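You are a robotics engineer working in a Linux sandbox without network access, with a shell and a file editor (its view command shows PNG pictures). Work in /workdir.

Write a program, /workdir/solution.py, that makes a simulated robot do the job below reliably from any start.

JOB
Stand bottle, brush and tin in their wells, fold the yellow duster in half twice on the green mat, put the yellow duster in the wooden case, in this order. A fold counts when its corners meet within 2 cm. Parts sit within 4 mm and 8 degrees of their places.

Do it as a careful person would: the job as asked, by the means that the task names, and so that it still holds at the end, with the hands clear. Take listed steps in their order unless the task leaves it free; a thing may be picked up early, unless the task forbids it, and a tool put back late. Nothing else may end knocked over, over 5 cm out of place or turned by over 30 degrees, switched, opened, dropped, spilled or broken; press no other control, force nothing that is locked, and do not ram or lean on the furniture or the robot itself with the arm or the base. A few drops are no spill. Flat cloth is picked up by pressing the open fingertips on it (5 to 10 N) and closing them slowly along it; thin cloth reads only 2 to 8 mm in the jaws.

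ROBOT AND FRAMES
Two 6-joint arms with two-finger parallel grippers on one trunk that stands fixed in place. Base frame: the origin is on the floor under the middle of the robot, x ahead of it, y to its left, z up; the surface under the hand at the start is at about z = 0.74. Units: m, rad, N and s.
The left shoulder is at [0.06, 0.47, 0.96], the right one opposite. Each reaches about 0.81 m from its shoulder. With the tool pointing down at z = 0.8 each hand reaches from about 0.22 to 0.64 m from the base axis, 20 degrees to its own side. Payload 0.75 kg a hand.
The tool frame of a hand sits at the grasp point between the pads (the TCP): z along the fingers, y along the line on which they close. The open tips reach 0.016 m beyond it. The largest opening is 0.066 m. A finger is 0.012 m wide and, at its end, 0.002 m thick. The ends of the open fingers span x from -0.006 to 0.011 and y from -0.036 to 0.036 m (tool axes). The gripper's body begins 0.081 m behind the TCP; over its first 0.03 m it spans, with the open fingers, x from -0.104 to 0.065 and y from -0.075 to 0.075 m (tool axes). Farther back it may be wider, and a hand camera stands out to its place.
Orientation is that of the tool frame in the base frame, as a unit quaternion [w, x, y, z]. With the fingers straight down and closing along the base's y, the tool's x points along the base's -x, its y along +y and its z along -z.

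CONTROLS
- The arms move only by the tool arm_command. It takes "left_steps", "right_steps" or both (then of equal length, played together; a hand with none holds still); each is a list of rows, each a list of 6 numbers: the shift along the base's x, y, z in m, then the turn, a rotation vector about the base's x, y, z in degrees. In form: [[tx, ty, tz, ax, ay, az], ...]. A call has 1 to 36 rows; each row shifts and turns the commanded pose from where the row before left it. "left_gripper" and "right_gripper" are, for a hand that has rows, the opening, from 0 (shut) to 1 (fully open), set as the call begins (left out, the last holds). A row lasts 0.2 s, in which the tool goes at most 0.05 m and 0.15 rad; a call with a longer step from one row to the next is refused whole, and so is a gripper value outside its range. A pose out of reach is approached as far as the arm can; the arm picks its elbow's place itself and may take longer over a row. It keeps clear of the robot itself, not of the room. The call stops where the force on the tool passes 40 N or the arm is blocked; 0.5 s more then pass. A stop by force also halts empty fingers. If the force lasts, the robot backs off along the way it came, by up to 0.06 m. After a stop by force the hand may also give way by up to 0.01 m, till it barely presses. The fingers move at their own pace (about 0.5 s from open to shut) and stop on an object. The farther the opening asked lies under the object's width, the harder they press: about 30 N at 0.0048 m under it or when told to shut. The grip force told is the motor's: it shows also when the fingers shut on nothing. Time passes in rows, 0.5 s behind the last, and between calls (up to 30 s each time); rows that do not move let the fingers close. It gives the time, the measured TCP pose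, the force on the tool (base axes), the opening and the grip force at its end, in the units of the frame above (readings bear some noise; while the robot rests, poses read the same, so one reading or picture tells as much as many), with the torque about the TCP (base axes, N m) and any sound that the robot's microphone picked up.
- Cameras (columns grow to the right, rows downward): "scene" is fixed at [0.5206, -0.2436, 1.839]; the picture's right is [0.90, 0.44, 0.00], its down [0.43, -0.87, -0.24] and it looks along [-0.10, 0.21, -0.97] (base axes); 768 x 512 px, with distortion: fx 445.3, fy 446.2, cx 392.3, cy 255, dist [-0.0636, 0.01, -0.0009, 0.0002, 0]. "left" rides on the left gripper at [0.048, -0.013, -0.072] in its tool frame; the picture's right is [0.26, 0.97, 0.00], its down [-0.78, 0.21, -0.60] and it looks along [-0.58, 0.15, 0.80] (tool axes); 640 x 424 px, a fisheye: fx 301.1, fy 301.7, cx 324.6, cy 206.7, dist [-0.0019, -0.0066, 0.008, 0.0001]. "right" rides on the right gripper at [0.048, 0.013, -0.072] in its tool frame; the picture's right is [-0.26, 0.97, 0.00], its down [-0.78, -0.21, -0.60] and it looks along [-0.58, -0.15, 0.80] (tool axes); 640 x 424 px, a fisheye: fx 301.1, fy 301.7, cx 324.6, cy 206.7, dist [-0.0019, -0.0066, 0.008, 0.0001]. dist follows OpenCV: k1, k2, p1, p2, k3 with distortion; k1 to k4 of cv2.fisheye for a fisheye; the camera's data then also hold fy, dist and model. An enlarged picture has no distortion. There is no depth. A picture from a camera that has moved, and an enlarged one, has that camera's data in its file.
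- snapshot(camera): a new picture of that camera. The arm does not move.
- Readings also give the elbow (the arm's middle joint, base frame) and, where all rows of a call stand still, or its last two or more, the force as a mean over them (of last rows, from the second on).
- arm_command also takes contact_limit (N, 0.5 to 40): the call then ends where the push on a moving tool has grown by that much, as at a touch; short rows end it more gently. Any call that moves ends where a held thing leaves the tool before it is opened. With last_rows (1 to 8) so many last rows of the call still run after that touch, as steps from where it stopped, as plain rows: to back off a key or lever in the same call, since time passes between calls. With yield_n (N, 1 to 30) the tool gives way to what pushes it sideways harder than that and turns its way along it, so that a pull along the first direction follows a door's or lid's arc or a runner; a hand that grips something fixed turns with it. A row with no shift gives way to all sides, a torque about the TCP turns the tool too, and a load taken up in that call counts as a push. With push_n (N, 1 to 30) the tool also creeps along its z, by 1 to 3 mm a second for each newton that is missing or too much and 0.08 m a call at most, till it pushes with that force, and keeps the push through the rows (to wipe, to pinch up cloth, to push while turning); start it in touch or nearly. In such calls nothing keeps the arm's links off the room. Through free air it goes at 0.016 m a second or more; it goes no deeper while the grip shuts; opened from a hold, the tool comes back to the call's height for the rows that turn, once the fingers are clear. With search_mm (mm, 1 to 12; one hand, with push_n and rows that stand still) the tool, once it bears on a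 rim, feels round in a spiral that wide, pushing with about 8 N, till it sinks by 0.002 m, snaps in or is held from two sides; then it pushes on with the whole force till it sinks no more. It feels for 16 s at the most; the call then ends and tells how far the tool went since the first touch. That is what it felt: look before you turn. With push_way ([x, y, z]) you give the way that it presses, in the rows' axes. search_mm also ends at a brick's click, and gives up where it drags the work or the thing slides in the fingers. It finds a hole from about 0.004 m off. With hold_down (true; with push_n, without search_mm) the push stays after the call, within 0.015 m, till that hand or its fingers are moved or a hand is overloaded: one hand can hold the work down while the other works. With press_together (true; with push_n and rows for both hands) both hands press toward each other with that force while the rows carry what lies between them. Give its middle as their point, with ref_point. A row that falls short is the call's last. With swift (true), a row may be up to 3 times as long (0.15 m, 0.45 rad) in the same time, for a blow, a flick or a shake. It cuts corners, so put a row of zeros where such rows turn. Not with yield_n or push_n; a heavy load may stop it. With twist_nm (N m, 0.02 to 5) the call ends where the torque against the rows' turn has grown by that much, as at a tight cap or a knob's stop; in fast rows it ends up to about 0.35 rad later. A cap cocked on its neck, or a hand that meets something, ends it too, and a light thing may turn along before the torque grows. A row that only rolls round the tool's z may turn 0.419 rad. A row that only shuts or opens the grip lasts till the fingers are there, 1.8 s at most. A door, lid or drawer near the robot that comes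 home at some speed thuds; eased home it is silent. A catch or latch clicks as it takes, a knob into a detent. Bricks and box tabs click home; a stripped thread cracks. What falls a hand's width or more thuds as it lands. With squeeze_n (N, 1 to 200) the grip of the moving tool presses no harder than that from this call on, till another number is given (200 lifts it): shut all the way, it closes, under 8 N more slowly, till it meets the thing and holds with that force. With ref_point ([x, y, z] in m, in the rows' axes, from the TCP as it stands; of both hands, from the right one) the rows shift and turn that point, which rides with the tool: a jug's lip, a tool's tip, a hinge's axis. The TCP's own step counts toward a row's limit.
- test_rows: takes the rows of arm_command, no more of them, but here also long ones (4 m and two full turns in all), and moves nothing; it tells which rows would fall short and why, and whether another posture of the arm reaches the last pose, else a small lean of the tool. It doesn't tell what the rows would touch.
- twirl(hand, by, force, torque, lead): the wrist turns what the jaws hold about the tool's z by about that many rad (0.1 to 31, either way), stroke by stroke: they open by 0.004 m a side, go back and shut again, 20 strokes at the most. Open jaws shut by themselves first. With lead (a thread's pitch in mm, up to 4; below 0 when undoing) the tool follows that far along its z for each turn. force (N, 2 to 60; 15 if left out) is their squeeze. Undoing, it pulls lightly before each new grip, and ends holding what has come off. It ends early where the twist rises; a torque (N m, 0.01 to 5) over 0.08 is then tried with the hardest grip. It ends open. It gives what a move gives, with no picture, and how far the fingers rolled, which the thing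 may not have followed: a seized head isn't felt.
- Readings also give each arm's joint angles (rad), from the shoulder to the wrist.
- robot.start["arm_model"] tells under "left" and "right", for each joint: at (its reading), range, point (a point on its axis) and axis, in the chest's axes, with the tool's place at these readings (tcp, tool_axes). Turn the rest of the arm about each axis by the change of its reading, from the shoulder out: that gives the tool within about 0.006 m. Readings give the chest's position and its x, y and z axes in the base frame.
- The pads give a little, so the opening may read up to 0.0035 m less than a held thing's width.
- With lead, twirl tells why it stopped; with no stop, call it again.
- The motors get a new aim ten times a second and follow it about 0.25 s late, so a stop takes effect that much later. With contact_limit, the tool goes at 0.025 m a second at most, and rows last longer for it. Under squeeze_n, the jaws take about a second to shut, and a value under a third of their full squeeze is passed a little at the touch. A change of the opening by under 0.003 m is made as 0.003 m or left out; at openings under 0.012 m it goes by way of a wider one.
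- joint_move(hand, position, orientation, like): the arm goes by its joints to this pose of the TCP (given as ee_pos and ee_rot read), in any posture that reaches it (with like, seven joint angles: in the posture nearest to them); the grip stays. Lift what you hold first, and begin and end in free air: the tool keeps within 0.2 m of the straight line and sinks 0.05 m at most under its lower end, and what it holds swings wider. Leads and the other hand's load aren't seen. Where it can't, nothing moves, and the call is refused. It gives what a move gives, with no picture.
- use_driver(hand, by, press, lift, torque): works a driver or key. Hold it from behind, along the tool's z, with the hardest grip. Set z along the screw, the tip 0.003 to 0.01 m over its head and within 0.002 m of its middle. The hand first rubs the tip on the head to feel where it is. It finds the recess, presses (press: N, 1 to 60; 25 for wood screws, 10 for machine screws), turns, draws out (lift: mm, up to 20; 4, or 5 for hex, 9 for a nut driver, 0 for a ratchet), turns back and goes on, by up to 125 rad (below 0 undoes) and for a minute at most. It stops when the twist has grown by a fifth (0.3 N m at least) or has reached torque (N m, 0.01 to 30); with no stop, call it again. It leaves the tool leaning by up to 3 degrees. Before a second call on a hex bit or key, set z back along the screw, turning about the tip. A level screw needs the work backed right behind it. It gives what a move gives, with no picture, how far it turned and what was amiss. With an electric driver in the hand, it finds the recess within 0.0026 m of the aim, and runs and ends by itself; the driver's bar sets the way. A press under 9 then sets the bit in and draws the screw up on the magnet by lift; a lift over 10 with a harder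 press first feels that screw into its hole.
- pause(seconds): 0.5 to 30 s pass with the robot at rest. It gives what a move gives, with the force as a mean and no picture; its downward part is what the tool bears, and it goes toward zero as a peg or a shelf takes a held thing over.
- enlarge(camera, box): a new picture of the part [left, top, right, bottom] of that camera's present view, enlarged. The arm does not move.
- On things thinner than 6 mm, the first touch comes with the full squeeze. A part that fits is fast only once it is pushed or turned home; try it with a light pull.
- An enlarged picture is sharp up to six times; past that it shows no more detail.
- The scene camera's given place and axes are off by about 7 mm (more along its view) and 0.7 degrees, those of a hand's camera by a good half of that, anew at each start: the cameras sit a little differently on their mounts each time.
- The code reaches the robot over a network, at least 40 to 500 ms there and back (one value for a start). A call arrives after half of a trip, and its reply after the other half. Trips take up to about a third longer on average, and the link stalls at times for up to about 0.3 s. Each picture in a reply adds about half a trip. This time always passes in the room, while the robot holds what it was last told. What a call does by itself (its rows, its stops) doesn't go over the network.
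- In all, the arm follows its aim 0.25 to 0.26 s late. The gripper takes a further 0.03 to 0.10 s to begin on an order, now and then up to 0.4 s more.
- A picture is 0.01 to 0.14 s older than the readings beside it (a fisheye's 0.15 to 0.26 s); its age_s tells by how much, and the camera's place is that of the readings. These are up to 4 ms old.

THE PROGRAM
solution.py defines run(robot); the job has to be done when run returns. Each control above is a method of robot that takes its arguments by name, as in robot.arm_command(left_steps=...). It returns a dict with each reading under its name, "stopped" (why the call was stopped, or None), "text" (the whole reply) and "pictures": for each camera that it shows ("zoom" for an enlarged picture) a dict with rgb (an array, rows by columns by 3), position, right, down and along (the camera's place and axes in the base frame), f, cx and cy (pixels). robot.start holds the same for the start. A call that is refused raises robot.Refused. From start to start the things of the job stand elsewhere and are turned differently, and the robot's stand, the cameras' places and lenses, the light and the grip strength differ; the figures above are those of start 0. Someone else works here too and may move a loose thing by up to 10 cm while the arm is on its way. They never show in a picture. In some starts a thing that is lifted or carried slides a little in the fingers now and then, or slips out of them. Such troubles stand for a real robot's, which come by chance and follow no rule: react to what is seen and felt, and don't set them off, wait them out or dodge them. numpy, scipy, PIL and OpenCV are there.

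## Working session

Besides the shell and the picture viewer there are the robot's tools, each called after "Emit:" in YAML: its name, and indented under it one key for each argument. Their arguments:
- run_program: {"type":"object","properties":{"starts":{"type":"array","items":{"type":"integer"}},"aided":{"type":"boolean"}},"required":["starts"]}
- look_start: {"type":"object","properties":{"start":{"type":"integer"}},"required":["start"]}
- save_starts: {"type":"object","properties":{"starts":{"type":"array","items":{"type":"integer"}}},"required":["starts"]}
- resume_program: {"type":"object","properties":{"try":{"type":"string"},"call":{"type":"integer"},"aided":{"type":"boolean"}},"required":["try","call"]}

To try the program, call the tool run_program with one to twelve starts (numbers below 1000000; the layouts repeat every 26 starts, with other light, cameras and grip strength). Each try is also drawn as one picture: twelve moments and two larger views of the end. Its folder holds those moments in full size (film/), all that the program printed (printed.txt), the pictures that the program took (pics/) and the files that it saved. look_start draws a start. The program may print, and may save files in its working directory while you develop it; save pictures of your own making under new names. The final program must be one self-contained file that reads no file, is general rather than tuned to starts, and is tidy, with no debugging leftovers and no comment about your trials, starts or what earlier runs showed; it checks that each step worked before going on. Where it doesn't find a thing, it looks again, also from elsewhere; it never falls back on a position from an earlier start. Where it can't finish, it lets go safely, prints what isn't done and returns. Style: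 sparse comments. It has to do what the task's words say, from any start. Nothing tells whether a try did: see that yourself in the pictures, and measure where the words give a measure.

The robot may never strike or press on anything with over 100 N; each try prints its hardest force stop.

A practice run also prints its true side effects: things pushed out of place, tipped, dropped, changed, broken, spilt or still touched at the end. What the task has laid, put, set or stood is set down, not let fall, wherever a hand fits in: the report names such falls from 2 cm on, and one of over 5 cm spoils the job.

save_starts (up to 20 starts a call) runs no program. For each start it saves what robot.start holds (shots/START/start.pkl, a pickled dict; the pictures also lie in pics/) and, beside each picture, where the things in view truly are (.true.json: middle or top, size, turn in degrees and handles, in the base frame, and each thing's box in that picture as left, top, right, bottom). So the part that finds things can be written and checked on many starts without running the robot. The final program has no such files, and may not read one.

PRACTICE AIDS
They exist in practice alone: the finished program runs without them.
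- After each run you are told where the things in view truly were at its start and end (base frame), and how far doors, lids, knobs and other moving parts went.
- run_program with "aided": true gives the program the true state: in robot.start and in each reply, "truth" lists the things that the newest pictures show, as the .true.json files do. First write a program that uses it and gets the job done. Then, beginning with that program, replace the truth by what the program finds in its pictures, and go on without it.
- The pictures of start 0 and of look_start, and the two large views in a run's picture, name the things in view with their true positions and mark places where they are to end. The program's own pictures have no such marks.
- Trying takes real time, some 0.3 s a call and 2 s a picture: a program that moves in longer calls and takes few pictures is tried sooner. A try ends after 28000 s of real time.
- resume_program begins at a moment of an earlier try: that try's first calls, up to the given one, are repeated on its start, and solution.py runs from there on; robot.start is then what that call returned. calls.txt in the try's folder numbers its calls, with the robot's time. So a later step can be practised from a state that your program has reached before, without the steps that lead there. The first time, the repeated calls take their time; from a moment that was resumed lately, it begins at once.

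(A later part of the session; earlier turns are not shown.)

```bash
cd /workdir && cat cl2.py cl3.py cl4.py cl5.py
```

```text
TIP=np.array([0.005,0,0.016])
X,Y=np.eye(3)[:2]
class Sight:
    def __init__(self,pic,hidden=None,z=TABLE+.002,low=(.17,-.6),high=(.8,.4)):
        v=self.view=TopView(pic,low,high,z,.001)
        red,warm,light=sample(tones(cv2.GaussianBlur(pic.rgb,(0,0),1)),v.pixels).transpose(2,0,1)
        known=v.seen if hidden is None else v.seen&(sample(hidden,v.pixels)==0)
        mat=known&(red<-.08)&(warm>-0.05)
        red,warm,light=(t-np.median(t[mat]) for t in (red,warm,light))
        m=(known&(red>.06)&(red+warm+.6*light.clip(0)>.3)&(warm>1.2*red-.2)).astype(np.uint8)
        m=cv2.morphologyEx(m,cv2.MORPH_OPEN,np.ones((3,3)))
        n,lab,st,_=cv2.connectedComponentsWithStats(m)
        score=np.bincount(lab.ravel(),warm.clip(.05,.5).ravel()); score[0]=0
        self.mask=(lab==score.argmax()).astype(np.uint8); self.known=known
        c=max(cv2.findContours(self.mask,cv2.RETR_EXTERNAL,cv2.CHAIN_APPROX_NONE)[0],key=len)[:,0]
        self.sure=cv2.erode(known.astype(np.uint8),np.ones((7,7)))[c[:,1],c[:,0]]>0
        self.outline=np.c_[v.low+c[:,::-1]*v.cell,np.full(len(c),TABLE)]
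    def quad(self):
        c=self.outline; yaw=wrap(np.radians(cv2.minAreaRect(c[:,:2].astype(np.float32))[2]),np.pi/2)
        return np.array([c[(c@flat(yaw+np.radians(a))).argmax()] for a in (135,-135,-45,45)])
    def corner(self,p,out,reach=.035):
        d=self.outline-p; k=norm(d)<reach
        if k.sum()<10: return None
        i=np.where(k,d@out,-1).argmax()
        return self.outline[i]+out*.001 if self.sure[i] and norm(d[i])<reach-.003 else None
    def edge(self,p,out,reach=.04):
        d=self.outline-p; s=d@out; t=d@np.cross(UP,out); k=self.sure&(np.abs(t)<.008)&(np.abs(s)<reach)
        if k.sum()<5: print('edge unseen'); return p
        return p+out*np.median(s[k])
def hand_sight(arm):
    pic=arm.look(); return Sight(pic,finger_mask(pic,arm.width))
def tip_pose(p,yaw,tilt,roll=0):
    R=rot(flat(yaw)*roll)@tool_axes(yaw,tilt); return Pose(p-R@TIP,R)
def reach_pose(arm,p,yaw=None,least=0.0,roll=0):
    if yaw is None: yaw=heading(p-SHOULDER[arm.side])
    ts=np.arange(-.3,0.8,0.03); P=[tip_pose(p,yaw,t,roll) for t in ts]; s=np.array([slack(inverse(arm.side,q)) for q in P])
    i=(np.abs(ts-least)+20*np.maximum(.12-s,0)).argmin()
    if s[i]<.05: print('out of reach',arm.side,p)
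    return P[i]
def roll_for(yaw,out,deg): return -np.sign(np.cross(UP,flat(yaw))@out)*np.radians(deg)
def both(rig,paths,step=.03,**kw):
    n=len(next(iter(paths.values()))); out={a:[] for a in paths}; last={a:a.aim for a in paths}
    for i in range(n):
        gaps={a:last[a].gap(paths[a][i]) for a in paths}
        k=int(max(max(norm(g[:3])/step,norm(g[3:])/.1) for g in gaps.values()))+1
        for a in paths:
            out[a]+=[inverse(a.side,last[a].nudged(gaps[a]*(j+1)/k)) for j in range(k)]; last[a]=paths[a][i]
    s=rig.play(out,**kw)
    if s: print('STOP',s)
    return s
def near(rig,goals,ops):
    for a in goals: a.rebase()
    both(rig,{a:[P+UP*.035,P+UP*.014] for a,P in goals.items()},grips=ops)
    for a in goals: a.rebase()
    both(rig,{a:[P+UP*.012,P+UP*.005] for a,P in goals.items()},.004)
def press(rig,arms,f=6,**kw): rig.play({a:[a.q]*6 for a in arms},push_n=f,push_way=[0,0,-1],**kw)
def shut(rig,arms,f=6):
    rig.play({a:[a.q]*8 for a in arms},grips={a:0 for a in arms},push_n=f,push_way=[0,0,-1],squeeze_n=30)
    if max(a.width for a in arms)>.008: print('stall',[a.width for a in arms]); rig.play({a:[a.q]*4 for a in arms},grips={a:0 for a in arms},push_n=f,push_way=[0,0,-1],squeeze_n=200)
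def pinch(rig,goals,ops,f=6):
    near(rig,goals,ops); press(rig,goals,f)
    for a,P in goals.items(): dump('push',a,P)
    shut(rig,goals,f)
    for a,P in goals.items(): dump('shut',a,P)
def report(rig,x,tag):
    t=thing(x,'yellow duster')
    if t:
        k=rig.true=np.array(t['own_corners']); d=norm(k[:,None]-k)*1e3
        if tag: print(tag,'w',[a.width for a in rig.arms],(k*1e3).round().astype(int).tolist(),'top',t['top_z'],'open',t.get('lies_open'),'AD %.0f BC %.0f max %.0f'%(d[0,3],d[1,2],d.max()))
def zs(rig,c,r,tag=''):
    x=rig.robot.enlarge(camera='scene',box=rig.overview.box(cube(c,r))); report(rig,x,tag)
    pic=Picture(x['pictures']['zoom']); pic.pose=rig.overview.pose; return pic
def truth(rig,arm,tag): report(rig,rig.robot.snapshot(camera=arm.side),tag if tag!='hang' else '')
def aside(rig,*arms):
    rig.travel({a:Pose([.3,a.sign*.5,.98],tool_axes(-a.sign*.3)) for a in arms or rig.arms})
def drag(rig,arm,k,goal_c,goal_yaw,f):
    A,B,C,D=k; c=k.mean(0); yaw=heading(unit(D-A+C-B)); way=unit(goal_c-c)
    now=Pose(c,rot_z(yaw)); end=Pose(goal_c,rot_z(goal_yaw))
    d=now.inv().R@way; s=1/max(abs(d[0])/.095,abs(d[1])/.105); p=d*s
    h=yaw+wrap(heading(d),np.pi); h=h if abs(h)<np.pi/2 else h-np.pi*np.sign(h)
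    h=np.clip(h,-.9,1.2)
    P=reach_pose(arm,now@p,h); Q=reach_pose(arm,end@p,h+goal_yaw-yaw)
    rig.travel({arm:P+UP*.05},grips={arm:.066}); near(rig,{arm:P},{arm:.066}); press(rig,[arm],f); dump('pushd',arm,P)
    lead=unit(Q.p-P.p)*.002*f
    arm.follow([Q+lead],.012,free=False,push_n=f,push_way=[0,0,-1]); dump('dragged',arm,Q)
    arm.follow([arm.pose+UP*.01,arm.pose+UP*.08],.02,free=False); aside(rig,arm)

class Hem:
    def __init__(self,rig,tilts):
        self.rig,self.tilts=rig,dict(zip(rig.arms,tilts))
    def pose(self,a,p,yaw):
        return reach_pose(a,p,yaw-a.sign*np.pi/4,self.tilts[a])
    def take(self,corners,yaw,depth,f=4,gauge=None):
        rig=self.rig; arms=rig.arms; op=2*depth+.02; self.depth=depth
        K=dict(zip(arms,corners)); dg={a:flat(yaw-a.sign*np.pi/4) for a in arms}
        rig.travel({a:self.pose(a,K[a]+dg[a]*depth,yaw)+UP*.045 for a in arms},grips={a:op for a in arms},rest=1)
        for a in arms:
            k=hand_sight(a).corner(K[a],-dg[a])
            if k is not None: K[a]=k
        G={a:self.pose(a,K[a]+dg[a]*depth,yaw) for a in arms}
        near(rig,G,{}); press(rig,G,f)
        shut(rig,G,f)
        for a in arms:
            for n in range(2):
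                if a.width<.001:
                    print('retry',a.side); a.follow([G[a]+UP*.03],.01,free=False,grips={a:op+.005}); k=hand_sight(a).corner(K[a],-dg[a])
                    if k is not None: K[a]=k
                    G[a]=self.pose(a,K[a]+dg[a]*(depth+.003),yaw); near(rig,{a:G[a]},{}); press(rig,[a],f+2); shut(rig,[a],f+2)
        L,R=arms; self.half=norm((G[L]@TIP-G[R]@TIP)[:2])/2-.001; mid=(G[L]@TIP+G[R]@TIP)/2
        self.go([(mid+UP*.025,yaw)],.008,False); return mid
    def at(self,m,yaw): return {a:self.pose(a,m+a.sign*self.half*flat(yaw+np.pi/2),yaw) for a in self.rig.arms}
    def go(self,pts,step=.03,free=True,**kw):
        P=[self.at(*p) for p in pts]
        if free: [a.rebase() for a in self.rig.arms]
        both(self.rig,{a:[p[a] for p in P] for a in self.rig.arms},step,**kw)
    def fold(self,mid,yaw0,o,yaw,length,pairs,gauge,V):
        rig=self.rig; L,R=rig.arms; u=flat(yaw); i=self.depth*.707; n=length-i
        self.go([(mid+flat(yaw0)*n*.3+UP*n*.6,yaw0),((mid+o)/2+flat(yaw0)*n*.25+UP*(n+.02),(yaw0+yaw)/2),(o-u*.03+UP*(n+.02),yaw)]); rig.robot.pause(seconds=1); 
        self.go([(o-u*.015+UP*n,yaw),(o+u*n*.6+UP*n*.42,yaw)],.02); zs(rig,o+u*.06,[.2,.2,.05],'')
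        def goal():
            a,b=pairs(rig.true+gauge); a,b=at_height(a,TABLE),at_height(b,TABLE); y=heading(np.cross(a-b,UP)); return (a+b)/2+flat(y)*i,y
        m,y=goal(); u=flat(y)
        self.go([(m+u*length*.4+UP*n*.42,y),(m+u*.035+UP*.045,y)],.015); truth(rig,L,''); R.look(); m,y=goal()
        self.go([(m+UP*.02,y),(m+UP*.007,y)],.008); truth(rig,L,'down'); R.look()
        self.release(m,y,V)
    def release(self,m,y,V):
        rig=self.rig; op=2*self.depth+.008
        rig.play({a:[a.q]*4 for a in rig.arms},grips={a:op for a in rig.arms})
        self.go([(m-flat(y)*.01+UP*.06,y)],.012); aside(rig)

def scoop(rig,a,p,h,op,f=4,roll=0,tilt=0.1):
    P=reach_pose(a,p,h,tilt,roll); near(rig,{a:P},{a:op}); press(rig,[a],f); shut(rig,[a],f); return P
def corner_scoop(rig,a,K,h,depth,f=4):
    op=min(2*depth+.022,.066); dg=flat(h)
    rig.travel({a:reach_pose(a,K+dg*depth,h,.1)+UP*.05},grips={a:op},rest=1)
    k=hand_sight(a).corner(K,-dg); K=K if k is None else k
    scoop(rig,a,K+dg*depth,h,op,f); return K+dg*depth
def edge_scoop(rig,a,E,inward,f=4,inset=.012):
    h=wrap(heading(inward)+np.pi/2,np.pi); op=.044
    rig.travel({a:reach_pose(a,E+inward*inset,h,0)+UP*.05},grips={a:op},rest=1)
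    E=hand_sight(a).edge(E,-inward); scoop(rig,a,E+inward*inset,h,op,f,roll_for(h,-inward,2),0); return E+inward*inset
def carry(rig,a,pts,step=.025,free=True,tilt=.1):
    if free: a.rebase()
    return both(rig,{a:[reach_pose(a,p[0],p[1],tilt,p[2] if len(p)>2 else 0) for p in pts]},step)
def slack(q): return min(q[2]-.45,2.95-q[2],q[4]-.28,2.15-q[4],2.9-abs(q[3]),2.9-abs(q[5]),1.25-q[1])
def leaning(arm,p,h,lean=(0,0,0)):
    out=flat(heading(SHOULDER[arm.side]-p)); best=None
    for t in sorted(np.arange(-.4,.85,.025),key=abs):
        R=rot(np.cross(UP,lean+out*t))@tool_axes(h); P=Pose(p-R@TIP,R); s=slack(inverse(arm.side,P))
        if s>.12: return P
        if best is None or s>best[0]: best=s,P
    print('out of reach',arm.side,p,round(best[0],2)); return best[1]
class Hold:
    def __init__(self,arm,corner,inward,turn,lean,depth):
        self.arm,self.corner,self.inward,self.turn,self.lean,self.depth=arm,corner,inward,turn,np.r_[lean,0],depth
    def pose(self,corner,yaw): return leaning(self.arm,corner+flat(yaw+self.inward)*self.depth,yaw+self.turn,rot_z(yaw)@self.lean)
    def scoop_pose(self,yaw,tilt):
        if tilt>.3: return reach_pose(self.arm,self.corner+flat(yaw+self.inward)*self.depth,yaw+self.turn,tilt)
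        return reach_pose(self.arm,self.corner+flat(yaw+self.inward)*self.depth,yaw+self.inward+np.pi*round((self.turn-self.inward)/np.pi),tilt)
def take(rig,holds,yaw,tilt,f=4):
    op={h.arm:min(2*h.depth+.022,.066) for h in holds}
    rig.travel({h.arm:h.scoop_pose(yaw,tilt)+UP*.045 for h in holds},grips=op,rest=1)
    for h in holds:
        k=hand_sight(h.arm).corner(h.corner,-flat(yaw+h.inward))
        if k is not None: h.corner=k
        else: print('unseen',h.arm.side)
    G={h.arm:h.scoop_pose(yaw,tilt) for h in holds}
    near(rig,G,{}); press(rig,G,f); shut(rig,G,f)
    for h in holds:
        a=h.arm
        if not .0008<a.width<.008:
            print('retry',a.side,a.width,a.reading('force')); a.follow([G[a]+UP*.045],.015,free=False,grips={a:op[a]},rest=2)
            k=hand_sight(a).corner(h.corner,-flat(yaw+h.inward),.05)
            if k is not None: h.corner=k
            near(rig,{a:h.scoop_pose(yaw,tilt)},{}); press(rig,[a],f); shut(rig,[a],f)
class Pair:
    def __init__(self,rig,holds,yaw,slackness=.004):
        self.rig,self.holds=rig,holds; self.mid=np.mean([h.corner for h in holds],0)
        self.off=[(h.corner-self.mid)@rot_z(yaw) for h in holds]; self.off=[o-unit(o)*slackness for o in self.off]
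    def go(self,pts,step=.03,free=True,**kw):
        if free: [h.arm.rebase() for h in self.holds]
        return both(self.rig,{h.arm:[h.pose(p+rot_z(y)@o,y) for p,y in pts] for h,o in zip(self.holds,self.off)},step,**kw)
    def drape(self,yaw0,o,yaw,n):
        m=self.mid; u=flat(yaw); u0=flat(yaw0)
        self.go([(m+UP*.025,yaw0)],.008,False); print('w',[h.arm.width for h in self.holds])
        self.go([(m+u0*n*.25+UP*n*.6,yaw0),((m+o)/2+u0*n*.15+UP*(n+.025),(yaw0+yaw)/2),(o-u*.04+UP*(n+.025),yaw)]); self.rig.robot.pause(seconds=1); truth(self.rig,self.rig.left,'hang')
        self.go([(o-u*.015+UP*(n-.005),yaw),(o+u*.05+UP*(n-.04),yaw),(o+u*.09+UP*(n-.05),yaw),(o+u*(n*.55)+UP*n*.46,yaw)],.02); print('w',[h.arm.width for h in self.holds])
def let_go(rig,h,k,yaw,V,low=.004):
    a=h.arm; a.rebase(); both(rig,{a:[h.pose(k+UP*.018,yaw),h.pose(k+UP*low,yaw)]},.006); op=2*h.depth+.006
    if V: press(rig,[a],2); rig.play({a:[a.q]*4},grips={a:op},push_n=2,push_way=[0,0,-1])
    else: a.grip(op,4)
    P=a.aim; both(rig,{a:[P-P.R[:,2]*.015+UP*.01,P-P.R[:,2]*.05+UP*.03]},.01)
def errs(rig,tag,yaw,pairs):
    k=rig.true; print(tag,[((k[i]-k[j])@rot_z(yaw)*1e3).round().astype(int).tolist() for i,j in pairs])
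def slide(rig,case,goal):
    L=rig.left; way=case.R.T@unit(goal-case.p); best=None
    for w in (way,-way):
        p=w/np.abs(w[:2]/(CASE_HALF-WALL/2)).max()
        side=0 if abs(p[0])>CASE_HALF[0]-WALL else 1
        p[1-side]=np.clip(p[1-side],*[(-.105,.045),(-.08,.08)][1-side])
        d=norm(case@p-SHOULDER['left'])
        if best is None or d<best[0]: best=d,p,side
    _,p,side=best; h=case.yaw+[-np.pi/2,0][side]; p=case@p+UP*.013
    P=reach_pose(L,p,h); rig.travel({L:P+UP*.1},grips={L:.035}); L.follow([P+UP*.03,P],.02); L.grip(0,4)
    L.follow([reach_pose(L,p+(goal-case.p)*t,h) for t in np.linspace(0,1,5)[1:]],.015,free=False); L.grip(.03,3); L.follow([L.aim+UP*.1],free=False)
def keyed(keys,t):
    k=np.array(keys,float); return np.array([np.interp(t,np.linspace(0,1,len(k)),c) for c in k.T])
def lean_pose(arm,p,key,dy=0): return leaning(arm,p,key[0]+dy,rot_z(dy)@np.r_[key[1:],0])
def open_up(rig,a,op):
    a.grip(op,4); P=a.aim; both(rig,{a:[P-P.R[:,2]*.015+UP*.01,P-P.R[:,2]*.05+UP*.03]},.01)
def fold1(rig,d=.022):
    L,R=rig.arms; q=np.pi/4
    A,B,C,D=k=Sight(zs(rig,[.5,-.15,TABLE],[.3,.35,0],'')).quad(); gauge=(k-rig.true).mean(0)*[1,1,0]
    T=lambda i: at_height(rig.true[i].reshape(-1,3).mean(0)+gauge,TABLE)
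    yaw=heading(D-A+C-B); H=[Hold(L,A,-q,-q,[-.1,.1],d),Hold(R,B,q,q,[-.1,-.1],d)]; take(rig,H,yaw,.15)
    P=Pair(rig,H,yaw); y=-q; o=np.array([.355,.063,TABLE]); P.drape(yaw,o,y,.253-d*.7); zs(rig,o+flat(y)*.06,[.2,.2,.05],'')
    m=T([2,3]); y=heading(np.cross(T(3)-T(2),UP)); u=flat(y)
    P.go([(m+u*.09+UP*.09,y),(m+u*.025+UP*.04,y)],.015); truth(rig,L,''); R.look()
    P.go([(T([2,3])+UP*.02,y)],.01)
    for h,i in zip(H,(3,2)): let_go(rig,h,T(i),y,0)
    aside(rig); s=Sight(zs(rig,o+flat(y)*.06,[.18,.18,0],'FOLD1'),low=(.17,-.6),high=(.8,.19)); errs(rig,'e1',y,[(0,3),(1,2)])
    c=s.outline; k=np.array([c[(c@flat(y+np.radians(a))).argmax()] for a in (135,-135,-45,45)])
    return k,T
def flip(rig,k,anti,d,zl,zr,sl,sr,side=-.025):
    L,R=rig.arms; q=np.pi/4; S1,S0,F0,F1=k; s=unit(S1-S0+F1-F0); v=np.cross(s,UP); dy=heading(v)+q
    KL=[(0,-.1,.47),(.7,-.05,.4),(1.4,0,.7)] if anti else [(0,-.25,.42),(0,-.05,.6),(.2,.1,.75)]
    KR=[(-1.57,0,-.47),(-1.57,.2,-.6),(-1.57,0,-.5)]
    h=Hold(L,S0,q,q,[0,0],d); take(rig,[h],heading(v),.25,6); pl=h.corner+unit(s+v)*h.depth
    both(rig,{L:[lean_pose(L,pl+UP*.008,KL[0],dy)]},.008)
    g=unit(s-v); pr=F0+g*.017; P=tip_pose(pr,dy-2*q,-.42); rig.travel({R:P+UP*.05-g*.04},grips={R:.058}); R.follow([P+UP*.04],rest=1)
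    k=hand_sight(R).corner(F0,-g,.045); pr=(F0 if k is None else k)+g*.016
    P=tip_pose(pr,dy-2*q,-.42); near(rig,{R:P},{}); press(rig,[R],5); shut(rig,[R],5)
    both(rig,{R:[lean_pose(R,pr+UP*.012,KR[0],dy)]},.008); print('w',L.width,R.width)
    el=S0+s*sl+v*side; er=S0+s*sr+v*(side+.1)
    def at(t,a,b,z):
        e=np.pi-np.arcsin(z/.115); return a+(b-a)*(1-np.cos(t*e))/(1-np.cos(e))+UP*max(.115*np.sin(t*e),.01)
    ts=np.linspace(0,1,9)[1:]; [a.rebase() for a in rig.arms]
    both(rig,{L:[lean_pose(L,at(t,pl,el,zl),keyed(KL,t),dy) for t in ts],R:[lean_pose(R,at(t,pr,er,zr),keyed(KR,t),dy) for t in ts]},.015)
    rig.play({a:[a.q]*4 for a in rig.arms},grips={L:.06,R:.05},squeeze_n=200)
    both(rig,{L:[L.aim+UP*.06],R:[R.aim+UP*.06-Y*.02]},.02); aside(rig); return s,v
def carry_in(rig,T,v,home,d,f):
    L=rig.left; q=np.pi/4; y0=heading(v); dg=flat(y0-q); K=max((T(i) for i in range(4)),key=lambda p:-p@dg); m=T([0,1,2,3]); K=m+dg*((K-m)@dg)
    P=reach_pose(L,K+dg*d,y0-q,.1); rig.travel({L:P+UP*.05},grips={L:.066},rest=1); L.look(); near(rig,{L:P},{}); press(rig,[L],f); shut(rig,[L],f)
    h=Hold(L,K,-q,-q,[0,0],d); P=Pair(rig,[h],y0,0); g=flat(-q); o=home+[-.092,.06,.005]; n=.17
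    P.go([(P.mid+UP*.03,y0)],.008,False); print('w',L.width); truth(rig,L,''); print('z',((rig.true[:,2]-TABLE)*1e3).round())
    P.go([(P.mid+dg*.04+UP*.12,y0),(P.mid+UP*(n+.05),y0),(o+g*(n+.02)+UP*(n+.05),0),(o+g*n+UP*n,0),(o+g*(n-.07)+UP*(n-.04),0),(o+g*.02+UP*.04,0)],.02)
    let_go(rig,h,o,0,0,.006); aside(rig,L); zs(rig,o+g*.08,[.13,.13,0],'CASE')
BOX=np.array([([-.04,-.075,-.15],[.04,.075,-.081]),([-.104,-.028,-.16],[0,.028,-.081]),([0,-.015,-.11],[.065,.025,-.065]),([-.017,-.05,-.081],[.035,.05,-.03]),([-.006,-.02,-.03],[.012,.02,.016]),([-.04,-.04,-.24],[.04,.04,-.15])])
SKIN=np.vstack([np.stack(np.meshgrid(*[np.linspace(a,b,3) for a,b in zip(*bx)]),-1).reshape(-1,3) for bx in BOX])
def clearances(P,Q):
    out=[]
    for a,b in((P,Q),(Q,P)):
        p=((b.inv()@a)@SKIN)[:,None]; g=np.maximum(BOX[:,0]-p,p-BOX[:,1])
        out.append((norm(np.maximum(g,0))+np.minimum(g.max(-1),0)).reshape(6,-1).min(1))
    return np.concatenate(out)
def margins(side,P):
    q=inverse(side,P); return np.array([20*(.6011-norm(P@[0,0,-HAND]-SHOULDER[side])),2.95-q[2],q[4]-.28,2.15-q[4],2.9-abs(q[3]),2.9-abs(q[5]),1.25-q[1]])
def leant(p,h,x):
    R=rot([-x[2],x[1],0])@tool_axes(h+x[0]); return Pose(p-R@TIP,R)
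def plan(points,heads,first,verbose=False):
    """points: n x 2 x 3, heads: n x 2, first: 2 x 3"""
    n=len(points); points=np.array(points); heads=np.broadcast_to(heads,(n,2))
    def local(i,x):
        P=[leant(points[i,j],heads[i,j],x[3*j:3*j+3]) for j in (0,1)]; w=np.vstack([p@SKIN[:81] for p in P])
        m=np.concatenate([margins(s,p) for s,p in zip(SHOULDER,P)])
        return np.r_[25*np.maximum(.04-clearances(*P),0),5*np.maximum(.14-m,0),40*max(0,TABLE+.03-w[:,2].min()),40*max(0,.02-np.maximum(w[:,0]-.18,w[:,2]-.83).min()),x*[.25,.08,.08,.25,.08,.08]]
    D=np.kron(np.eye(n)-np.eye(n,k=-1),np.eye(6))*.25; b=np.r_[np.ravel(first),np.zeros(6*n-6)]*.25
    def f(x): return np.r_[np.concatenate([local(i,y) for i,y in enumerate(x.reshape(n,6))]),D@x-b]
    def jac(x):
        from scipy.linalg import block_diag
        out=[]
        for i,y in enumerate(x.reshape(n,6)):
            r=local(i,y); out.append(np.array([(local(i,y+e*1e-3)-r)*1e3 for e in np.eye(6)]).T)
        return np.vstack([block_diag(*out),D])
    x=least_squares(f,np.tile(np.ravel(first),n),jac,max_nfev=30).x.reshape(n,2,3)
    P=[[leant(points[i,j],heads[i,j],x[i,j]) for j in (0,1)] for i in range(n)]
    if verbose:
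        for i in range(n): print(points[i,0].round(2),x[i].ravel().round(2),round(clearances(*P[i]).min(),3),np.array([margins(s,p).min() for s,p in zip(SHOULDER,P[i])]).round(2))
    return x
class Duo:
    def __init__(self,rig,tips,heads,yaw,keys,slack=0):
        self.rig=rig; self.keys=np.array(keys,float); self.heads=np.array(heads)-yaw; d=(tips[1]-tips[0])*[1,1,0]; self.span=(d-unit(d)*slack)@rot_z(yaw)
    def go(self,pts,step=.025,free=True,verbose=False):
        rig=self.rig; P=[[p,p+rot_z(y)@self.span] for p,y in pts]; H=[self.heads+y for p,y in pts]
        x=plan(P,H,self.keys,verbose); self.keys=x[-1]
        if rig is None: return
        if free: [a.rebase() for a in rig.arms]
        return both(rig,{a:[leant(P[i][j],H[i][j],x[i,j]) for i in range(len(P))] for j,a in enumerate(rig.arms)},step)
def edge_take(rig,a,E,inward,h,outer,inner,f,roll,tilt=0,steps=5,roll_end=None):
    op=outer+inner; roll_end=roll if roll_end is None else roll_end
    at=lambda t:reach_pose(a,E+inward*(inner-op*(1-t)/2),h,tilt,roll_for(h,-inward,roll+(roll_end-roll)*t))
    near(rig,{a:at(0)},{a:op}); press(rig,[a],f); z=a.aim.p[2]-at(0).p[2]
    for t in np.linspace(0,1,steps+1)[1:]:
        rig.play({a:a.line([at(t)+UP*z],.01)*2},grips={a:op*(1-t)},push_n=f,push_way=[0,0,-1],squeeze_n=200)
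    a.grip(0,2); dump('etake',a,at(1)); return E+inward*inner
def take_head(rig,k,d=.021):
    L,R=rig.arms; q=np.pi/4; S1,S0,F0,F1=k; s=unit(S1-S0+F1-F0); v=np.cross(s,UP); dy=heading(v)+q
    h=Hold(L,S0,q,q,[0,0],d); take(rig,[h],heading(v),.25,6); pl=h.corner+unit(s+v)*h.depth
    both(rig,{L:[leant(pl+UP*.008,dy,[0,-.25,.42])]},.008)
    g=unit(s-v); pr=F0+g*.017; P=tip_pose(pr,dy-2*q,-.42); rig.travel({R:P+UP*.05-g*.04},grips={R:.058}); R.follow([P+UP*.04],rest=1)
    k=hand_sight(R).corner(F0,-g,.045); pr=(F0 if k is None else k)+g*.017
    P=tip_pose(pr,dy-2*q,-.42); near(rig,{R:P},{}); press(rig,[R],5); shut(rig,[R],5)
    both(rig,{R:[leant(pr+UP*.012,dy-2*q,[0,0,-.47])]},.008); print('w',L.width,R.width,'span',norm(pl-pr))
    return pl,pr,s,v,dy
def drape_path(S,s,y,V):
    n=.273; at=lambda a,z:(S+s*a+UP*z,y)
    up=[at(.03,.04),at(.07,.12),at(.07,.2),at(.02,n),at(-.06,n+.025)]
    mid=[[at(-.06,n),at(0,n-.025),at(.08,n-.03),at(.15,n-.035),at(.22,.18),at(.25,.125)],
         [at(-.06,n),at(0,n-.05),at(.08,n-.07),at(.16,n-.08),at(.22,.16),at(.26,.12)],
         [at(-.06,n),at(0,n-.04),at(.06,.17),at(.12,.11),at(.2,.09),at(.28,.09),at(.27,.12)]][V]
    return up,mid
def carry_edge(rig,T,e1,e2,home,lat,inner,f,roll,roll_end):
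    L=rig.left; k=np.array([T(i) for i in range(4)]); m=k.mean(0); d1,d2=(k-m)@e1,(k-m)@e2
    if np.ptp(d1)>.045 or np.ptp(d2)>.045: return
    E=m+e1*d1.min()+e2*(d2.max()+lat); h=wrap(heading(e1)+np.pi/2+.9,np.pi)-.9
    rig.travel({L:reach_pose(L,E+e1*.02,h)+UP*.05},grips={L:.06},rest=1); L.look()
    p=edge_take(rig,L,E,e1,h,.009,inner,f,roll,0,5,roll_end); L.look()
    dg=unit(e1+e2); turn=wrap(-np.pi/4-heading(dg)); n=.165; g=flat(-np.pi/4); o=home+[-.092,.065,.005]+rot_z(turn)@(p-m)
    carry(rig,L,[(p+UP*.03,h)],.008,False,0); truth(rig,L,''); print('z',((rig.true[:,2]-TABLE)*1e3).round()); L.look()
    t=h+turn; carry(rig,L,[(p+dg*.03+UP*.12,h),(p+UP*(n+.05),h),(o+g*(n-.02)+UP*(n+.05),t)],.02,True,0); truth(rig,L,'hang2')
    carry(rig,L,[(o+g*(n-.03)+UP*(n-.01),t),(o+g*(n-.09)+UP*(n-.05),t),(o+g*.02+UP*.04,t),(o+UP*.008,t)],.02,True,0); L.look()
    out=-rot_z(turn)@e1
    for w in (.012,.025,.04): L.follow([reach_pose(L,o+UP*.008+out*w/2,t)],.01,grips={L:w})
    L.look(); L.follow([L.aim+UP*.07],.015); aside(rig,L); zs(rig,home+[-.02,0,0],[.12,.12,0],'CASE')
```

```bash
cd /workdir && cat cl6.py cl7.py e22.py lg.py crop.py mont.py zm.sh; ls runs/030_start2 runs/030_start2/pics
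```

```text
def tipz(a,side):
    P=a.pose; t=P@np.array([[.0035,s*a.width/2,.016] for s in (1,-1)]); t=t[np.argsort(-(t@side))]; return (t[:,2]-TABLE)*1e3
def level_roll(rig,a,at,inward,op):
    z=[]
    for r,i in ((9,1),(-4,0)):
        P=at(r); a.follow([P+UP*.016,P+UP*.008],.006,free=False,grips={a:op}); press(rig,[a],5); z.append(tipz(a,inward)[i])
    a.follow([P+UP*.014],.01,free=False); print('tips',np.round(z,1)); return (z[1]-z[0])/1e3
def edge_take(rig,a,E,inward,h,outer,inner,f,extra=.0007,shift=1,film=False,steps=4):
    op=outer+inner
    def at(t,r): return reach_pose(a,E+inward*(inner-op/2+shift*op*t/2),h,0,roll_for(h,-inward,r))
    a.follow([at(0,9)+UP*.02],grips={a:op}); a.rebase()
    dz=level_roll(rig,a,lambda r:at(0,r),inward,op)+extra
    roll=lambda t: np.degrees(np.clip(dz/max(op*(1-t),.02),-.2,.2))
    a.rebase(); a.follow([at(0,roll(0))+UP*.012,at(0,roll(0))+UP*.005],.005); press(rig,[a],f); z=a.aim.p[2]-at(0,roll(0)).p[2]; out=[tipz(a,inward)]
    for t in np.linspace(0,1,steps+1)[1:]:
        if film: a.look()
        rig.play({a:a.line([at(t,roll(t))+UP*z],.02)[-1:]*3},grips={a:op*(1-t)},push_n=f,push_way=[0,0,-1],squeeze_n=200); out.append(tipz(a,inward))
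    a.grip(0,1); print('etake',np.round(out,1).tolist(),a.width,((a.pose@TIP-E)@inward*1e3).round()); return E+inward*(inner-op/2+shift*op/2)
def heights(rig,tag): truth(rig,rig.left,''); print(tag,((rig.true[:,2]-TABLE)*1e3).round().astype(int).tolist())
def carry_edge(rig,T,e1,e2,home,lat,inner,f):
    L=rig.left; k=np.array([T(i) for i in range(4)]); m=k.mean(0); d1,d2=(k-m)@e1,(k-m)@e2
    if np.ptp(d1)>.04 or np.ptp(d2)>.04: return
    E=m+e1*d1.min()+e2*(d2.max()+lat); h=wrap(heading(e1)+np.pi/2+.9,np.pi)-.9
    rig.travel({L:reach_pose(L,E+e1*.02,h)+UP*.05},grips={L:.06},rest=1); L.look()
    p=edge_take(rig,L,E,e1,h,.009,inner,f)
    dg=unit(e1+e2); turn=wrap(-np.pi/4-heading(dg)); n=.165; g=flat(-np.pi/4); o=home+[-.092,.065,.005]+rot_z(turn)@(p-m)
    carry(rig,L,[(p+UP*.05,h)],.008,False,0); heights(rig,'z4')
    t=h+turn; carry(rig,L,[(p+dg*.03+UP*.12,h),(p+UP*(n+.05),h),(o+g*(n-.02)+UP*(n+.05),t)],.02,True,0)
    carry(rig,L,[(o+g*(n-.03)+UP*(n-.01),t),(o+g*(n-.09)+UP*(n-.05),t),(o+g*.02+UP*.04,t),(o+UP*.008,t)],.02,True,0)
    out=-rot_z(turn)@e1
    for w in (.015,.04): L.follow([reach_pose(L,o+UP*.008+out*w/2,t)],.01,grips={L:w})
    L.follow([L.aim+UP*.07],.015); aside(rig,L); zs(rig,home+[-.02,0,0],[.12,.12,0],'CASE')
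def edge_take(rig,a,E,inward,h,outer,inner,f,roll=2,shift=.6):
    op=outer+inner; p=E+inward*(inner-op/2); P=reach_pose(a,p,h,0,roll_for(h,-inward,roll))
    near(rig,{a:P},{a:op}); press(rig,[a],f,hold_down=True); z=tipz(a,inward)
    d=inward*shift*op/2; rows=[list(map(float,np.r_[d/5,0,0,0]))]*5+[[0]*6]*3
    kw={a.side+'_gripper':0,'push_n':f,'push_way':[0,0,-1]}
    rig.state=rig.robot.arm_command(**{a.side+'_steps':rows},squeeze_n=30,**kw); a.command=a.command+d; a.q=inverse(a.side,a.aim+d); w=a.width
    if w>.01: rig.state=rig.robot.arm_command(**{a.side+'_steps':rows[-3:]},squeeze_n=200,**kw)
    print('etake',z.round(1),tipz(a,inward).round(1),w,a.width,((a.pose@TIP-E)@inward*1e3).round()); return p+d
def carry_edge(rig,T,e1,e2,home,lat,inner,f,roll):
    L=rig.left; k=np.array([T(i) for i in range(4)]); m=k.mean(0); d1,d2=(k-m)@e1,(k-m)@e2
    if np.ptp(d1)>.04 or np.ptp(d2)>.04: return
    E=m+e1*d1.min()+e2*(d2.max()+lat); h=wrap(heading(e1)+np.pi/2+.9,np.pi)-.9
    rig.travel({L:reach_pose(L,E+e1*.02,h)+UP*.05},grips={L:.06},rest=1); E=hand_sight(L).edge(E,-e1)
    p=edge_take(rig,L,E,e1,h,.007,inner,f,roll); L.look()
    turn=wrap(-np.pi/2-heading(e1)); n=.145-inner; g=-Y; o=home+[-.095,.073,.005]+rot_z(turn)@(E+e1*inner-m)
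    carry(rig,L,[(p+UP*.05,h)],.008,False,0); heights(rig,'z4')
    t=h+turn; carry(rig,L,[(p+e1*.04+UP*.1,h),(p+e1*.06+UP*(n+.07),h),(o+g*(n-.01)+UP*(n+.07),t)],.02,True,0)
    carry(rig,L,[(o+g*(n-.01)+UP*(n+.01),t),(o+g*(n-.05)+UP*(n-.02),t),(o+g*.015+UP*.04,t),(o+UP*.012,t)],.015,True,0); L.look()
    L.grip(.03,3); L.look(); L.follow([L.aim-g*.035+UP*.004,L.aim-g*.045+UP*.05],.01); aside(rig,L); zs(rig,home+[-.02,0,0],[.12,.12,0],'CASE'); errs(rig,'e3',np.pi/2,[(0,3),(1,3),(2,3)])
def fold1(rig,d=.022,mode=0):
    L,R=rig.arms; q=np.pi/4
    A,B,C,D=k=Sight(zs(rig,[.5,-.15,TABLE],[.3,.35,0],'')).quad(); gauge=(k-rig.true).mean(0)*[1,1,0]
    T=lambda i: at_height(rig.true[i].reshape(-1,3).mean(0)+gauge,TABLE)
    yaw=heading(D-A+C-B); H=[Hold(L,A,-q,-q,[-.1,.1],d),Hold(R,B,q,q,[-.1,-.1],d)]; take(rig,H,yaw,.15)
    P=Pair(rig,H,yaw); y=-q; o=np.array([.355,.063,TABLE]); P.drape(yaw,o,y,.253-d*.7); zs(rig,o+flat(y)*.06,[.2,.2,.05],'')
    m=T([2,3]); y=heading(np.cross(T(3)-T(2),UP)); u=flat(y)
    P.go([(m+u*.09+UP*.09,y),(m+u*.025+UP*.04,y)],.015); truth(rig,L,''); R.look(); K=T(3),T(2); k0=rig.true
    P.go([(T([2,3])+UP*.02,y)],.01); z=[.005,.014,.005][mode]
    [a.rebase() for a in rig.arms]; both(rig,{h.arm:[h.pose(k+UP*z,y)] for h,k in zip(H,K)},.006); truth(rig,L,''); R.look(); errs(rig,'held',y,[(0,3),(1,2)])
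    print('tip',[((h.arm.pose@TIP-h.pose(k+UP*z,y)@TIP)@rot_z(y)*1e3).round().astype(int).tolist() for h,k in zip(H,K)])
    op=2*d+.006 if mode<2 else .02; rig.play({a:[a.q]*4 for a in rig.arms},grips={a:op for a in rig.arms}); truth(rig,L,''); R.look(); errs(rig,'open',y,[(0,3),(1,2)])
    both(rig,{h.arm:[h.arm.aim-flat(y+h.inward)*.004+UP*.02,h.arm.aim+UP*.06] for h in H},.01)
    aside(rig); s=Sight(zs(rig,o+flat(y)*.06,[.18,.18,0],'FOLD1'),low=(.17,-.6),high=(.8,.19)); errs(rig,'e1',y,[(0,3),(1,2)])
    print('moved',((rig.true-k0)[[3,2]]@rot_z(y)*1e3)[:,:2].round().astype(int).tolist())
    c=s.outline; k=np.array([c[(c@flat(y+np.radians(a))).argmax()] for a in (135,-135,-45,45)])
    return k,T
def raw(rig,a,d,n,rest=0,**kw):
    rig.state=rig.robot.arm_command(**{a.side+'_steps':[list(map(float,np.r_[d/n,0,0,0]))]*n+[[0]*6]*rest},**kw)
    a.command=a.command+d; a.q=inverse(a.side,a.aim+d)
    if rig.state['stopped']: print('STOP',rig.state['stopped']); a.resync()
def jog(rig,a,E,inward,run,op=.045,f=2,tilt=0):
    """push with the fingers' edges till they stand at E"""
    h=wrap(heading(inward)-heading(E-SHOULDER[a.side]),np.pi)+heading(E-SHOULDER[a.side]); fwd=np.sign(flat(h)@inward)
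    P=reach_pose(a,E-inward*(run+.005),h,tilt*fwd)
    rig.travel({a:P+UP*.05},grips={a:op}); near(rig,{a:P},{}); press(rig,[a],f,hold_down=True)
    kw=dict(push_n=f,push_way=[0,0,-1],hold_down=True)
    raw(rig,a,inward*run,int(run/.004)+1,1,**kw)
    for _ in range(2):
        left=(E-a.pose@TIP)@inward-.005
        if left>.0015: raw(rig,a,inward*left,int(left/.004)+1,1,**kw)
    a.look(); z=tipz(a,inward).round(1); left=(E-a.pose@TIP)@inward-.005
    a.resync(); a.follow([a.pose-inward*.006+UP*.008,a.pose-inward*.012+UP*.05],.015,free=False); return z,round(left*1e3)
def settle2(rig,goals,tries=2,within=.002):
    for _ in range(tries):
        if max(norm(a.pose.p-P.p) for a,P in goals.items())<within: break
        [a.rebase() for a in goals]; both(rig,{a:[P] for a,P in goals.items()},.008)
def fold1(rig,d=.022,over=0,wide=.003,short=.008):
    L,R=rig.arms; q=np.pi/4
    A,B,C,D=k=Sight(zs(rig,[.5,-.15,TABLE],[.3,.35,0],'')).quad(); gauge=(k-rig.true).mean(0)*[1,1,0]
    T=lambda i: at_height(rig.true[i].reshape(-1,3).mean(0)+gauge,TABLE)
    yaw=heading(D-A+C-B); H=[Hold(L,A,-q,-q,[-.1,.1],d),Hold(R,B,q,q,[-.1,-.1],d)]; take(rig,H,yaw,.15)
    P=Pair(rig,H,yaw); y=-q; o=np.array([.355,.063,TABLE]); P.drape(yaw,o,y,.253-d*.7); zs(rig,o+flat(y)*.06,[.2,.2,.05],'')
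    m=T([2,3]); y=heading(np.cross(T(3)-T(2),UP)); u=flat(y); s=np.cross(UP,u)
    P.go([(m+u*.09+UP*.09,y),(m+u*.025+UP*.04,y)],.015); truth(rig,L,''); K=T(3)-u*(over-short)+s*wide,T(2)-u*over-s*wide; k0=rig.true
    P.go([(T([2,3])-u*over+UP*.018,y)],.01)
    settle2(rig,{h.arm:h.pose(k+UP*.014,y) for h,k in zip(H,K)})
    [a.rebase() for a in rig.arms]; both(rig,{h.arm:[h.pose(k+UP*.006,y)] for h,k in zip(H,K)},.006)
    print('tip',[((h.arm.pose@TIP-h.pose(k+UP*.006,y)@TIP)@rot_z(y)*1e3).round().astype(int).tolist() for h,k in zip(H,K)])
    rig.play({a:[a.q]*4 for a in rig.arms},grips={a:.02 for a in rig.arms})
    both(rig,{h.arm:[h.arm.aim-flat(y+h.inward)*.004+UP*.02,h.arm.aim+UP*.06] for h in H},.01)
    aside(rig); zs(rig,o+flat(y)*.06,[.18,.18,0],'FOLD1'); errs(rig,'e1',y,[(0,3),(1,2)])
    return T,u,s,y,o
def glide(rig,a,poses,**kw):
    rows=[]
    for P,Q in zip(poses,poses[1:]):
        g=P.gap(Q); rows.append(list(map(float,np.r_[g[:3],np.degrees(g[3:])]))); a.command=a.command.nudged(g); a.q=inverse(a.side,a.aim.nudged(g))
    rig.state=rig.robot.arm_command(**{a.side+'_steps':rows},**kw)
    if rig.state['stopped']: print('STOP',rig.state['stopped']); a.resync()
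def close_on(rig,a,poses,f):
    kw={a.side+'_gripper':0,'push_n':f,'push_way':[0,0,-1]}
    glide(rig,a,poses+poses[-1:]*3,squeeze_n=30,**kw)
    if a.width>.012: print('stall',a.width); glide(rig,a,poses[-1:]*4,squeeze_n=200,**kw)
def edge_take(rig,a,E,inward,h,outer,inner,f,roll,roll2,shift):
    op=outer+inner; p=E+inward*(inner-op/2)
    at=lambda t:reach_pose(a,p+inward*shift*op/2*t,h,0,roll_for(h,-inward,roll+(roll2-roll)*t))+UP*np.sin(np.radians(roll))*op/2*(1-t)
    near(rig,{a:at(0)},{a:op}); press(rig,[a],f,hold_down=True); z=tipz(a,inward)
    close_on(rig,a,[at(t) for t in np.linspace(0,1,5)],f); a.resync()
    print('etake',z.round(1),tipz(a,inward).round(1),a.width,((a.pose@TIP-E)@inward*1e3).round()); return at_height(a.pose@TIP,TABLE)
def corner_take(rig,a,K,h,depth,more,f):
    P=reach_pose(a,K+flat(h)*depth,h,0); near(rig,{a:P},{a:.066}); press(rig,[a],f,hold_down=True); z=tipz(a,X)
    close_on(rig,a,[P+flat(h)*more*t for t in np.linspace(0,1,5)],f); a.resync()
    print('ctake',z.round(1),tipz(a,X).round(1),a.width,((a.pose@TIP-K)@flat(h)*1e3).round()); return at_height(a.pose@TIP,TABLE)
def fold2(rig,T,take,lat=.048,inner=.034,side=.005,ahead=0):
    L=rig.left; s=unit(T([0,3])-T([1,2])); v=np.cross(s,UP); h=heading(v); E=T([1,2])+v*lat; G=T([0,3]); k0=rig.true
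    rig.travel({L:reach_pose(L,E+s*.02,h)+UP*.05},grips={L:.06},rest=1); E=hand_sight(L).edge(E,-s); cut=(T([1,2])-E)@s
    p=edge_take(rig,L,E,s,h,.008,inner,*take); L.look()
    carry(rig,L,[(p+UP*.015,h)],.008,False,0); b=G+v*(lat+side)-s*(inner-cut-ahead); r=(b-p)@s/2
    P=[(p+(b-p)*(1-np.cos(t*np.pi))/2+UP*(.014+(r-.03)*np.sin(t*np.pi)),h) for t in np.linspace(0,1,9)[1:]]
    carry(rig,L,P,.015,True,0); L.settle(reach_pose(L,*P[-1]),.002,2); truth(rig,L,''); errs(rig,'held',heading(s),[(0,3),(1,3),(2,3)])
    L.follow([L.aim+s*.03],.008,grips={L:.066}); L.look(); L.follow([L.aim+s*.02+UP*.008,L.aim+s*.04+UP*.05],.01); aside(rig)
    zs(rig,G+(v-s)*.06,[.11,.11,0],'FOLD2'); errs(rig,'e2',heading(s),[(0,3),(1,3),(2,3)]); print('Dmoved',((rig.true-k0)[3]@rot_z(heading(s))*1e3).round())
    return s,v
def carry_case(rig,T,e1,e2,home,corner,take):
    L=rig.left; k=np.array([T(i) for i in range(4)]); m=k.mean(0); d1,d2=(k-m)@e1,(k-m)@e2
    if np.ptp(d1)>.05 or np.ptp(d2)>.05: return
    turn=wrap(-np.pi/2-heading(e1)); R=rot_z(turn)
    if corner:
        K=m+e1*d1.min()+e2*d2.min(); g0=unit(e1+e2); h=wrap(heading(g0)+.9,np.pi)-.9
        if flat(h)@g0<0: h+=np.pi*(1 if h<0 else -1)
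        rig.travel({L:reach_pose(L,K+g0*.024,h)+UP*.05},grips={L:.066},rest=1); L.look(); p=ref=corner_take(rig,L,K,h,.024,*take); n=.15
    else:
        E=m+e1*d1.min()+e2*(d2.max()+.04); h=wrap(heading(e1)+np.pi/2+.9,np.pi)-.9; g0=e1; inner=.045
        rig.travel({L:reach_pose(L,E+e1*.02,h)+UP*.05},grips={L:.06},rest=1); E=hand_sight(L).edge(E,-e1)
        p=edge_take(rig,L,E,e1,h,.008,inner,*take); ref=E+e1*inner; n=.1
    L.look(); g=R@g0; o=home+[-.095,.073,.005]+R@(ref-m); t=h+turn
    carry(rig,L,[(p+UP*.05,h)],.008,False,0); heights(rig,'z4')
    carry(rig,L,[(p+g0*.04+UP*.1,h),(p+g0*.06+UP*(n+.07),h),(o+g*(n-.01)+UP*(n+.07),t)],.02,True,0)
    carry(rig,L,[(o+g*(n-.01)+UP*(n+.01),t),(o+g*(n-.05)+UP*(n-.02),t),(o+g*.015+UP*.04,t),(o+UP*.01,t)],.015,True,0); L.look()
    if corner: L.grip(.03,3); L.look(); L.follow([L.aim-g*.004+UP*.02,L.aim+UP*.06],.01)
    else: L.follow([L.aim-g*.025],.008,grips={L:.06}); L.look(); L.follow([L.aim+UP*.06],.01)
    aside(rig,L); zs(rig,home+[-.02,0,0],[.12,.12,0],'CASE'); errs(rig,'e3',np.pi/2,[(0,3),(1,3),(2,3)])
def close_on(rig,a,poses,depth,op):
    P=poses[0]; a.rebase(); a.follow([P+UP*.035,P+UP*.014],.03,grips={a:op}); a.follow([P+UP*.012,P+UP*.004],.004); a.rebase()
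    f0=a.reading('force')[2]; S=a.pose; glide(rig,a,[S.toward(P-UP*depth,t) for t in (0,.33,.67,1,1,1)]); z=tipz(a,poses[-1].R[:,1]); f1=a.reading('force')[2]
    kw={a.side+'_gripper':0}
    glide(rig,a,poses+poses[-1:]*3,squeeze_n=30,**kw)
    if a.width>.012: print('stall',a.width); glide(rig,a,poses[-1:]*4,squeeze_n=200,**kw)
    print('take',z.round(1),tipz(a,X).mean().round(1),'F',f0,f1,a.reading('force')[2],a.width); a.resync()
def edge_take(rig,a,E,inward,h,outer,inner,depth,roll,roll2,shift):
    op=outer+inner; p=E+inward*(inner-op/2)
    at=lambda t:reach_pose(a,p+inward*shift*op/2*t,h,0,roll_for(h,-inward,roll+(roll2-roll)*t))+UP*np.sin(np.radians(roll))*op/2*(1-t)
    close_on(rig,a,[at(t) for t in np.linspace(0,1,5)],depth,op)
    print(((a.pose@TIP-E)@inward*1e3).round()); return at_height(a.pose@TIP,TABLE)
def corner_take(rig,a,K,h,depth,more,f):
    P=reach_pose(a,K+flat(h)*depth,h,0)
    close_on(rig,a,[P+flat(h)*more*t for t in np.linspace(0,1,5)],f,.066)
    print(((a.pose@TIP-K)@flat(h)*1e3).round()); return at_height(a.pose@TIP,TABLE)
def run(robot):
    rig,case=surveyed(robot); L,R=rig.arms
    V=[2,8,10,3,13,22,28,34,36,29,39,48].index(START)
    take=([.008,.016][V//6],)+[(2,2),(5,5),(4,12)][V%3]+([.2,.8][V//3%2],); corner=V%2
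    t2=[[(.012,8,8,.8),(.012,6,18,.7)],[(0,.01),(.012,.01)]][corner][V//2%2]; print('variant',V,take,corner,t2)
    home=np.array([.46,.33,TABLE]); slide(rig,case,home); aside(rig)
    T,v,s,y,o=fold1(rig,.022,0,.003)
    s,v=fold2(rig,T,take)
    carry_case(rig,T,-s,v,home,corner,t2)
import sys,re,glob,os
run=sys.argv[1]; skip=tuple(sys.argv[2].split(',')) if len(sys.argv)>2 else ('@',)
rows=[]
for d in glob.glob(f'runs/{run}_start*'):
    out=[]
    for l in open(d+'/log.txt'):
        l=l.strip()
        if ' top ' in l: l=re.sub(r' w \[.*\]\] top 0\.',' z',l).replace(' open','')
        if l.startswith(skip): continue
        l=l.replace(', ',',').replace('],[',';').replace('[','').replace(']','')
        out.append(l[:130] if not l.startswith('STOP') else l[:45])
    m=re.search(r'variant (\d+)',' '.join(out)); rows.append((int(m.group(1)) if m else 0,d.split('start')[1]+' '+'|'.join(out)))
for _,r in sorted(rows): print(r)
import sys,cv2,numpy as np
cols=int(sys.argv[1]); w=int(sys.argv[2]); x0,y0,x1,y1=map(int,sys.argv[3].split(',')); ims=[]
for f in sys.argv[4:]:
    im=cv2.imread(f)[y0:y1,x0:x1]; im=((im/255.)**.65*255).astype(np.uint8); im=cv2.resize(im,(w,int(w*(y1-y0)/(x1-x0))),interpolation=cv2.INTER_CUBIC)
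    cv2.putText(im,f.split('start')[-1].replace('/pics/',' ')[:-4],(3,12),0,.42,(255,0,255),1); ims.append(im)
while len(ims)%cols: ims.append(ims[0]*0)
cv2.imwrite('v/a.png',np.vstack([np.hstack(ims[i:i+cols]) for i in range(0,len(ims),cols)]))
import sys
from PIL import Image, ImageDraw
def mont(out, files, cols=3, w=512):
    ims=[Image.open(f).convert('RGB') for f in files]
    ims=[im.resize((w,int(im.height*w/im.width)),Image.LANCZOS) for im in ims]
    rows=[ims[i:i+cols] for i in range(0,len(ims),cols)]
    H=sum(max(im.height for im in r) for r in rows)
    W=Image.new('RGB',(w*cols,H)); y=0; k=0
    for r in rows:
        for i,im in enumerate(r):
            ImageDraw.Draw(im).text((4,4),files[k].split('/')[-1],fill=(255,0,255)); k+=1
            W.paste(im,(i*w,y))
        y+=max(im.height for im in r)
    W.save(out)
if __name__=='__main__':
    mont(sys.argv[1],sys.argv[4:],int(sys.argv[2]),int(sys.argv[3]))
# zm.sh RUN "idx list (from the end, 1=last)" cols width starts...
r=$1; ix=$2; c=$3; w=$4; shift 4; f=""
for i in $ix; do for s in "$@"; do f="$f $(ls runs/${r}_start$s/pics/*zoom.png | tail -$i | head -1)"; done; done
python3 mont.py v/a.png $c $w $f
runs/030_start2:
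calls.txt
film
film.png
log.txt
pics
printed.txt
solution.py

runs/030_start2/pics:
000_left.json
000_left.png
000_right.json
000_right.png
000_scene.json
000_scene.png
012_zoom.json
012_zoom.png
015_left.json
015_left.png
016_right.json
016_right.png
027_left.json
027_left.png
029_zoom.json
029_zoom.png
032_left.json
032_left.png
042_zoom.json
042_zoom.png
045_left.json
045_left.png
051_left.json
051_left.png
057_left.json
057_left.png
059_left.json
059_left.png
063_zoom.json
063_zoom.png
066_left.json
066_left.png
072_left.json
072_left.png
074_left.json
074_left.png
078_left.json
078_left.png
080_left.json
080_left.png
084_zoom.json
084_zoom.png
```

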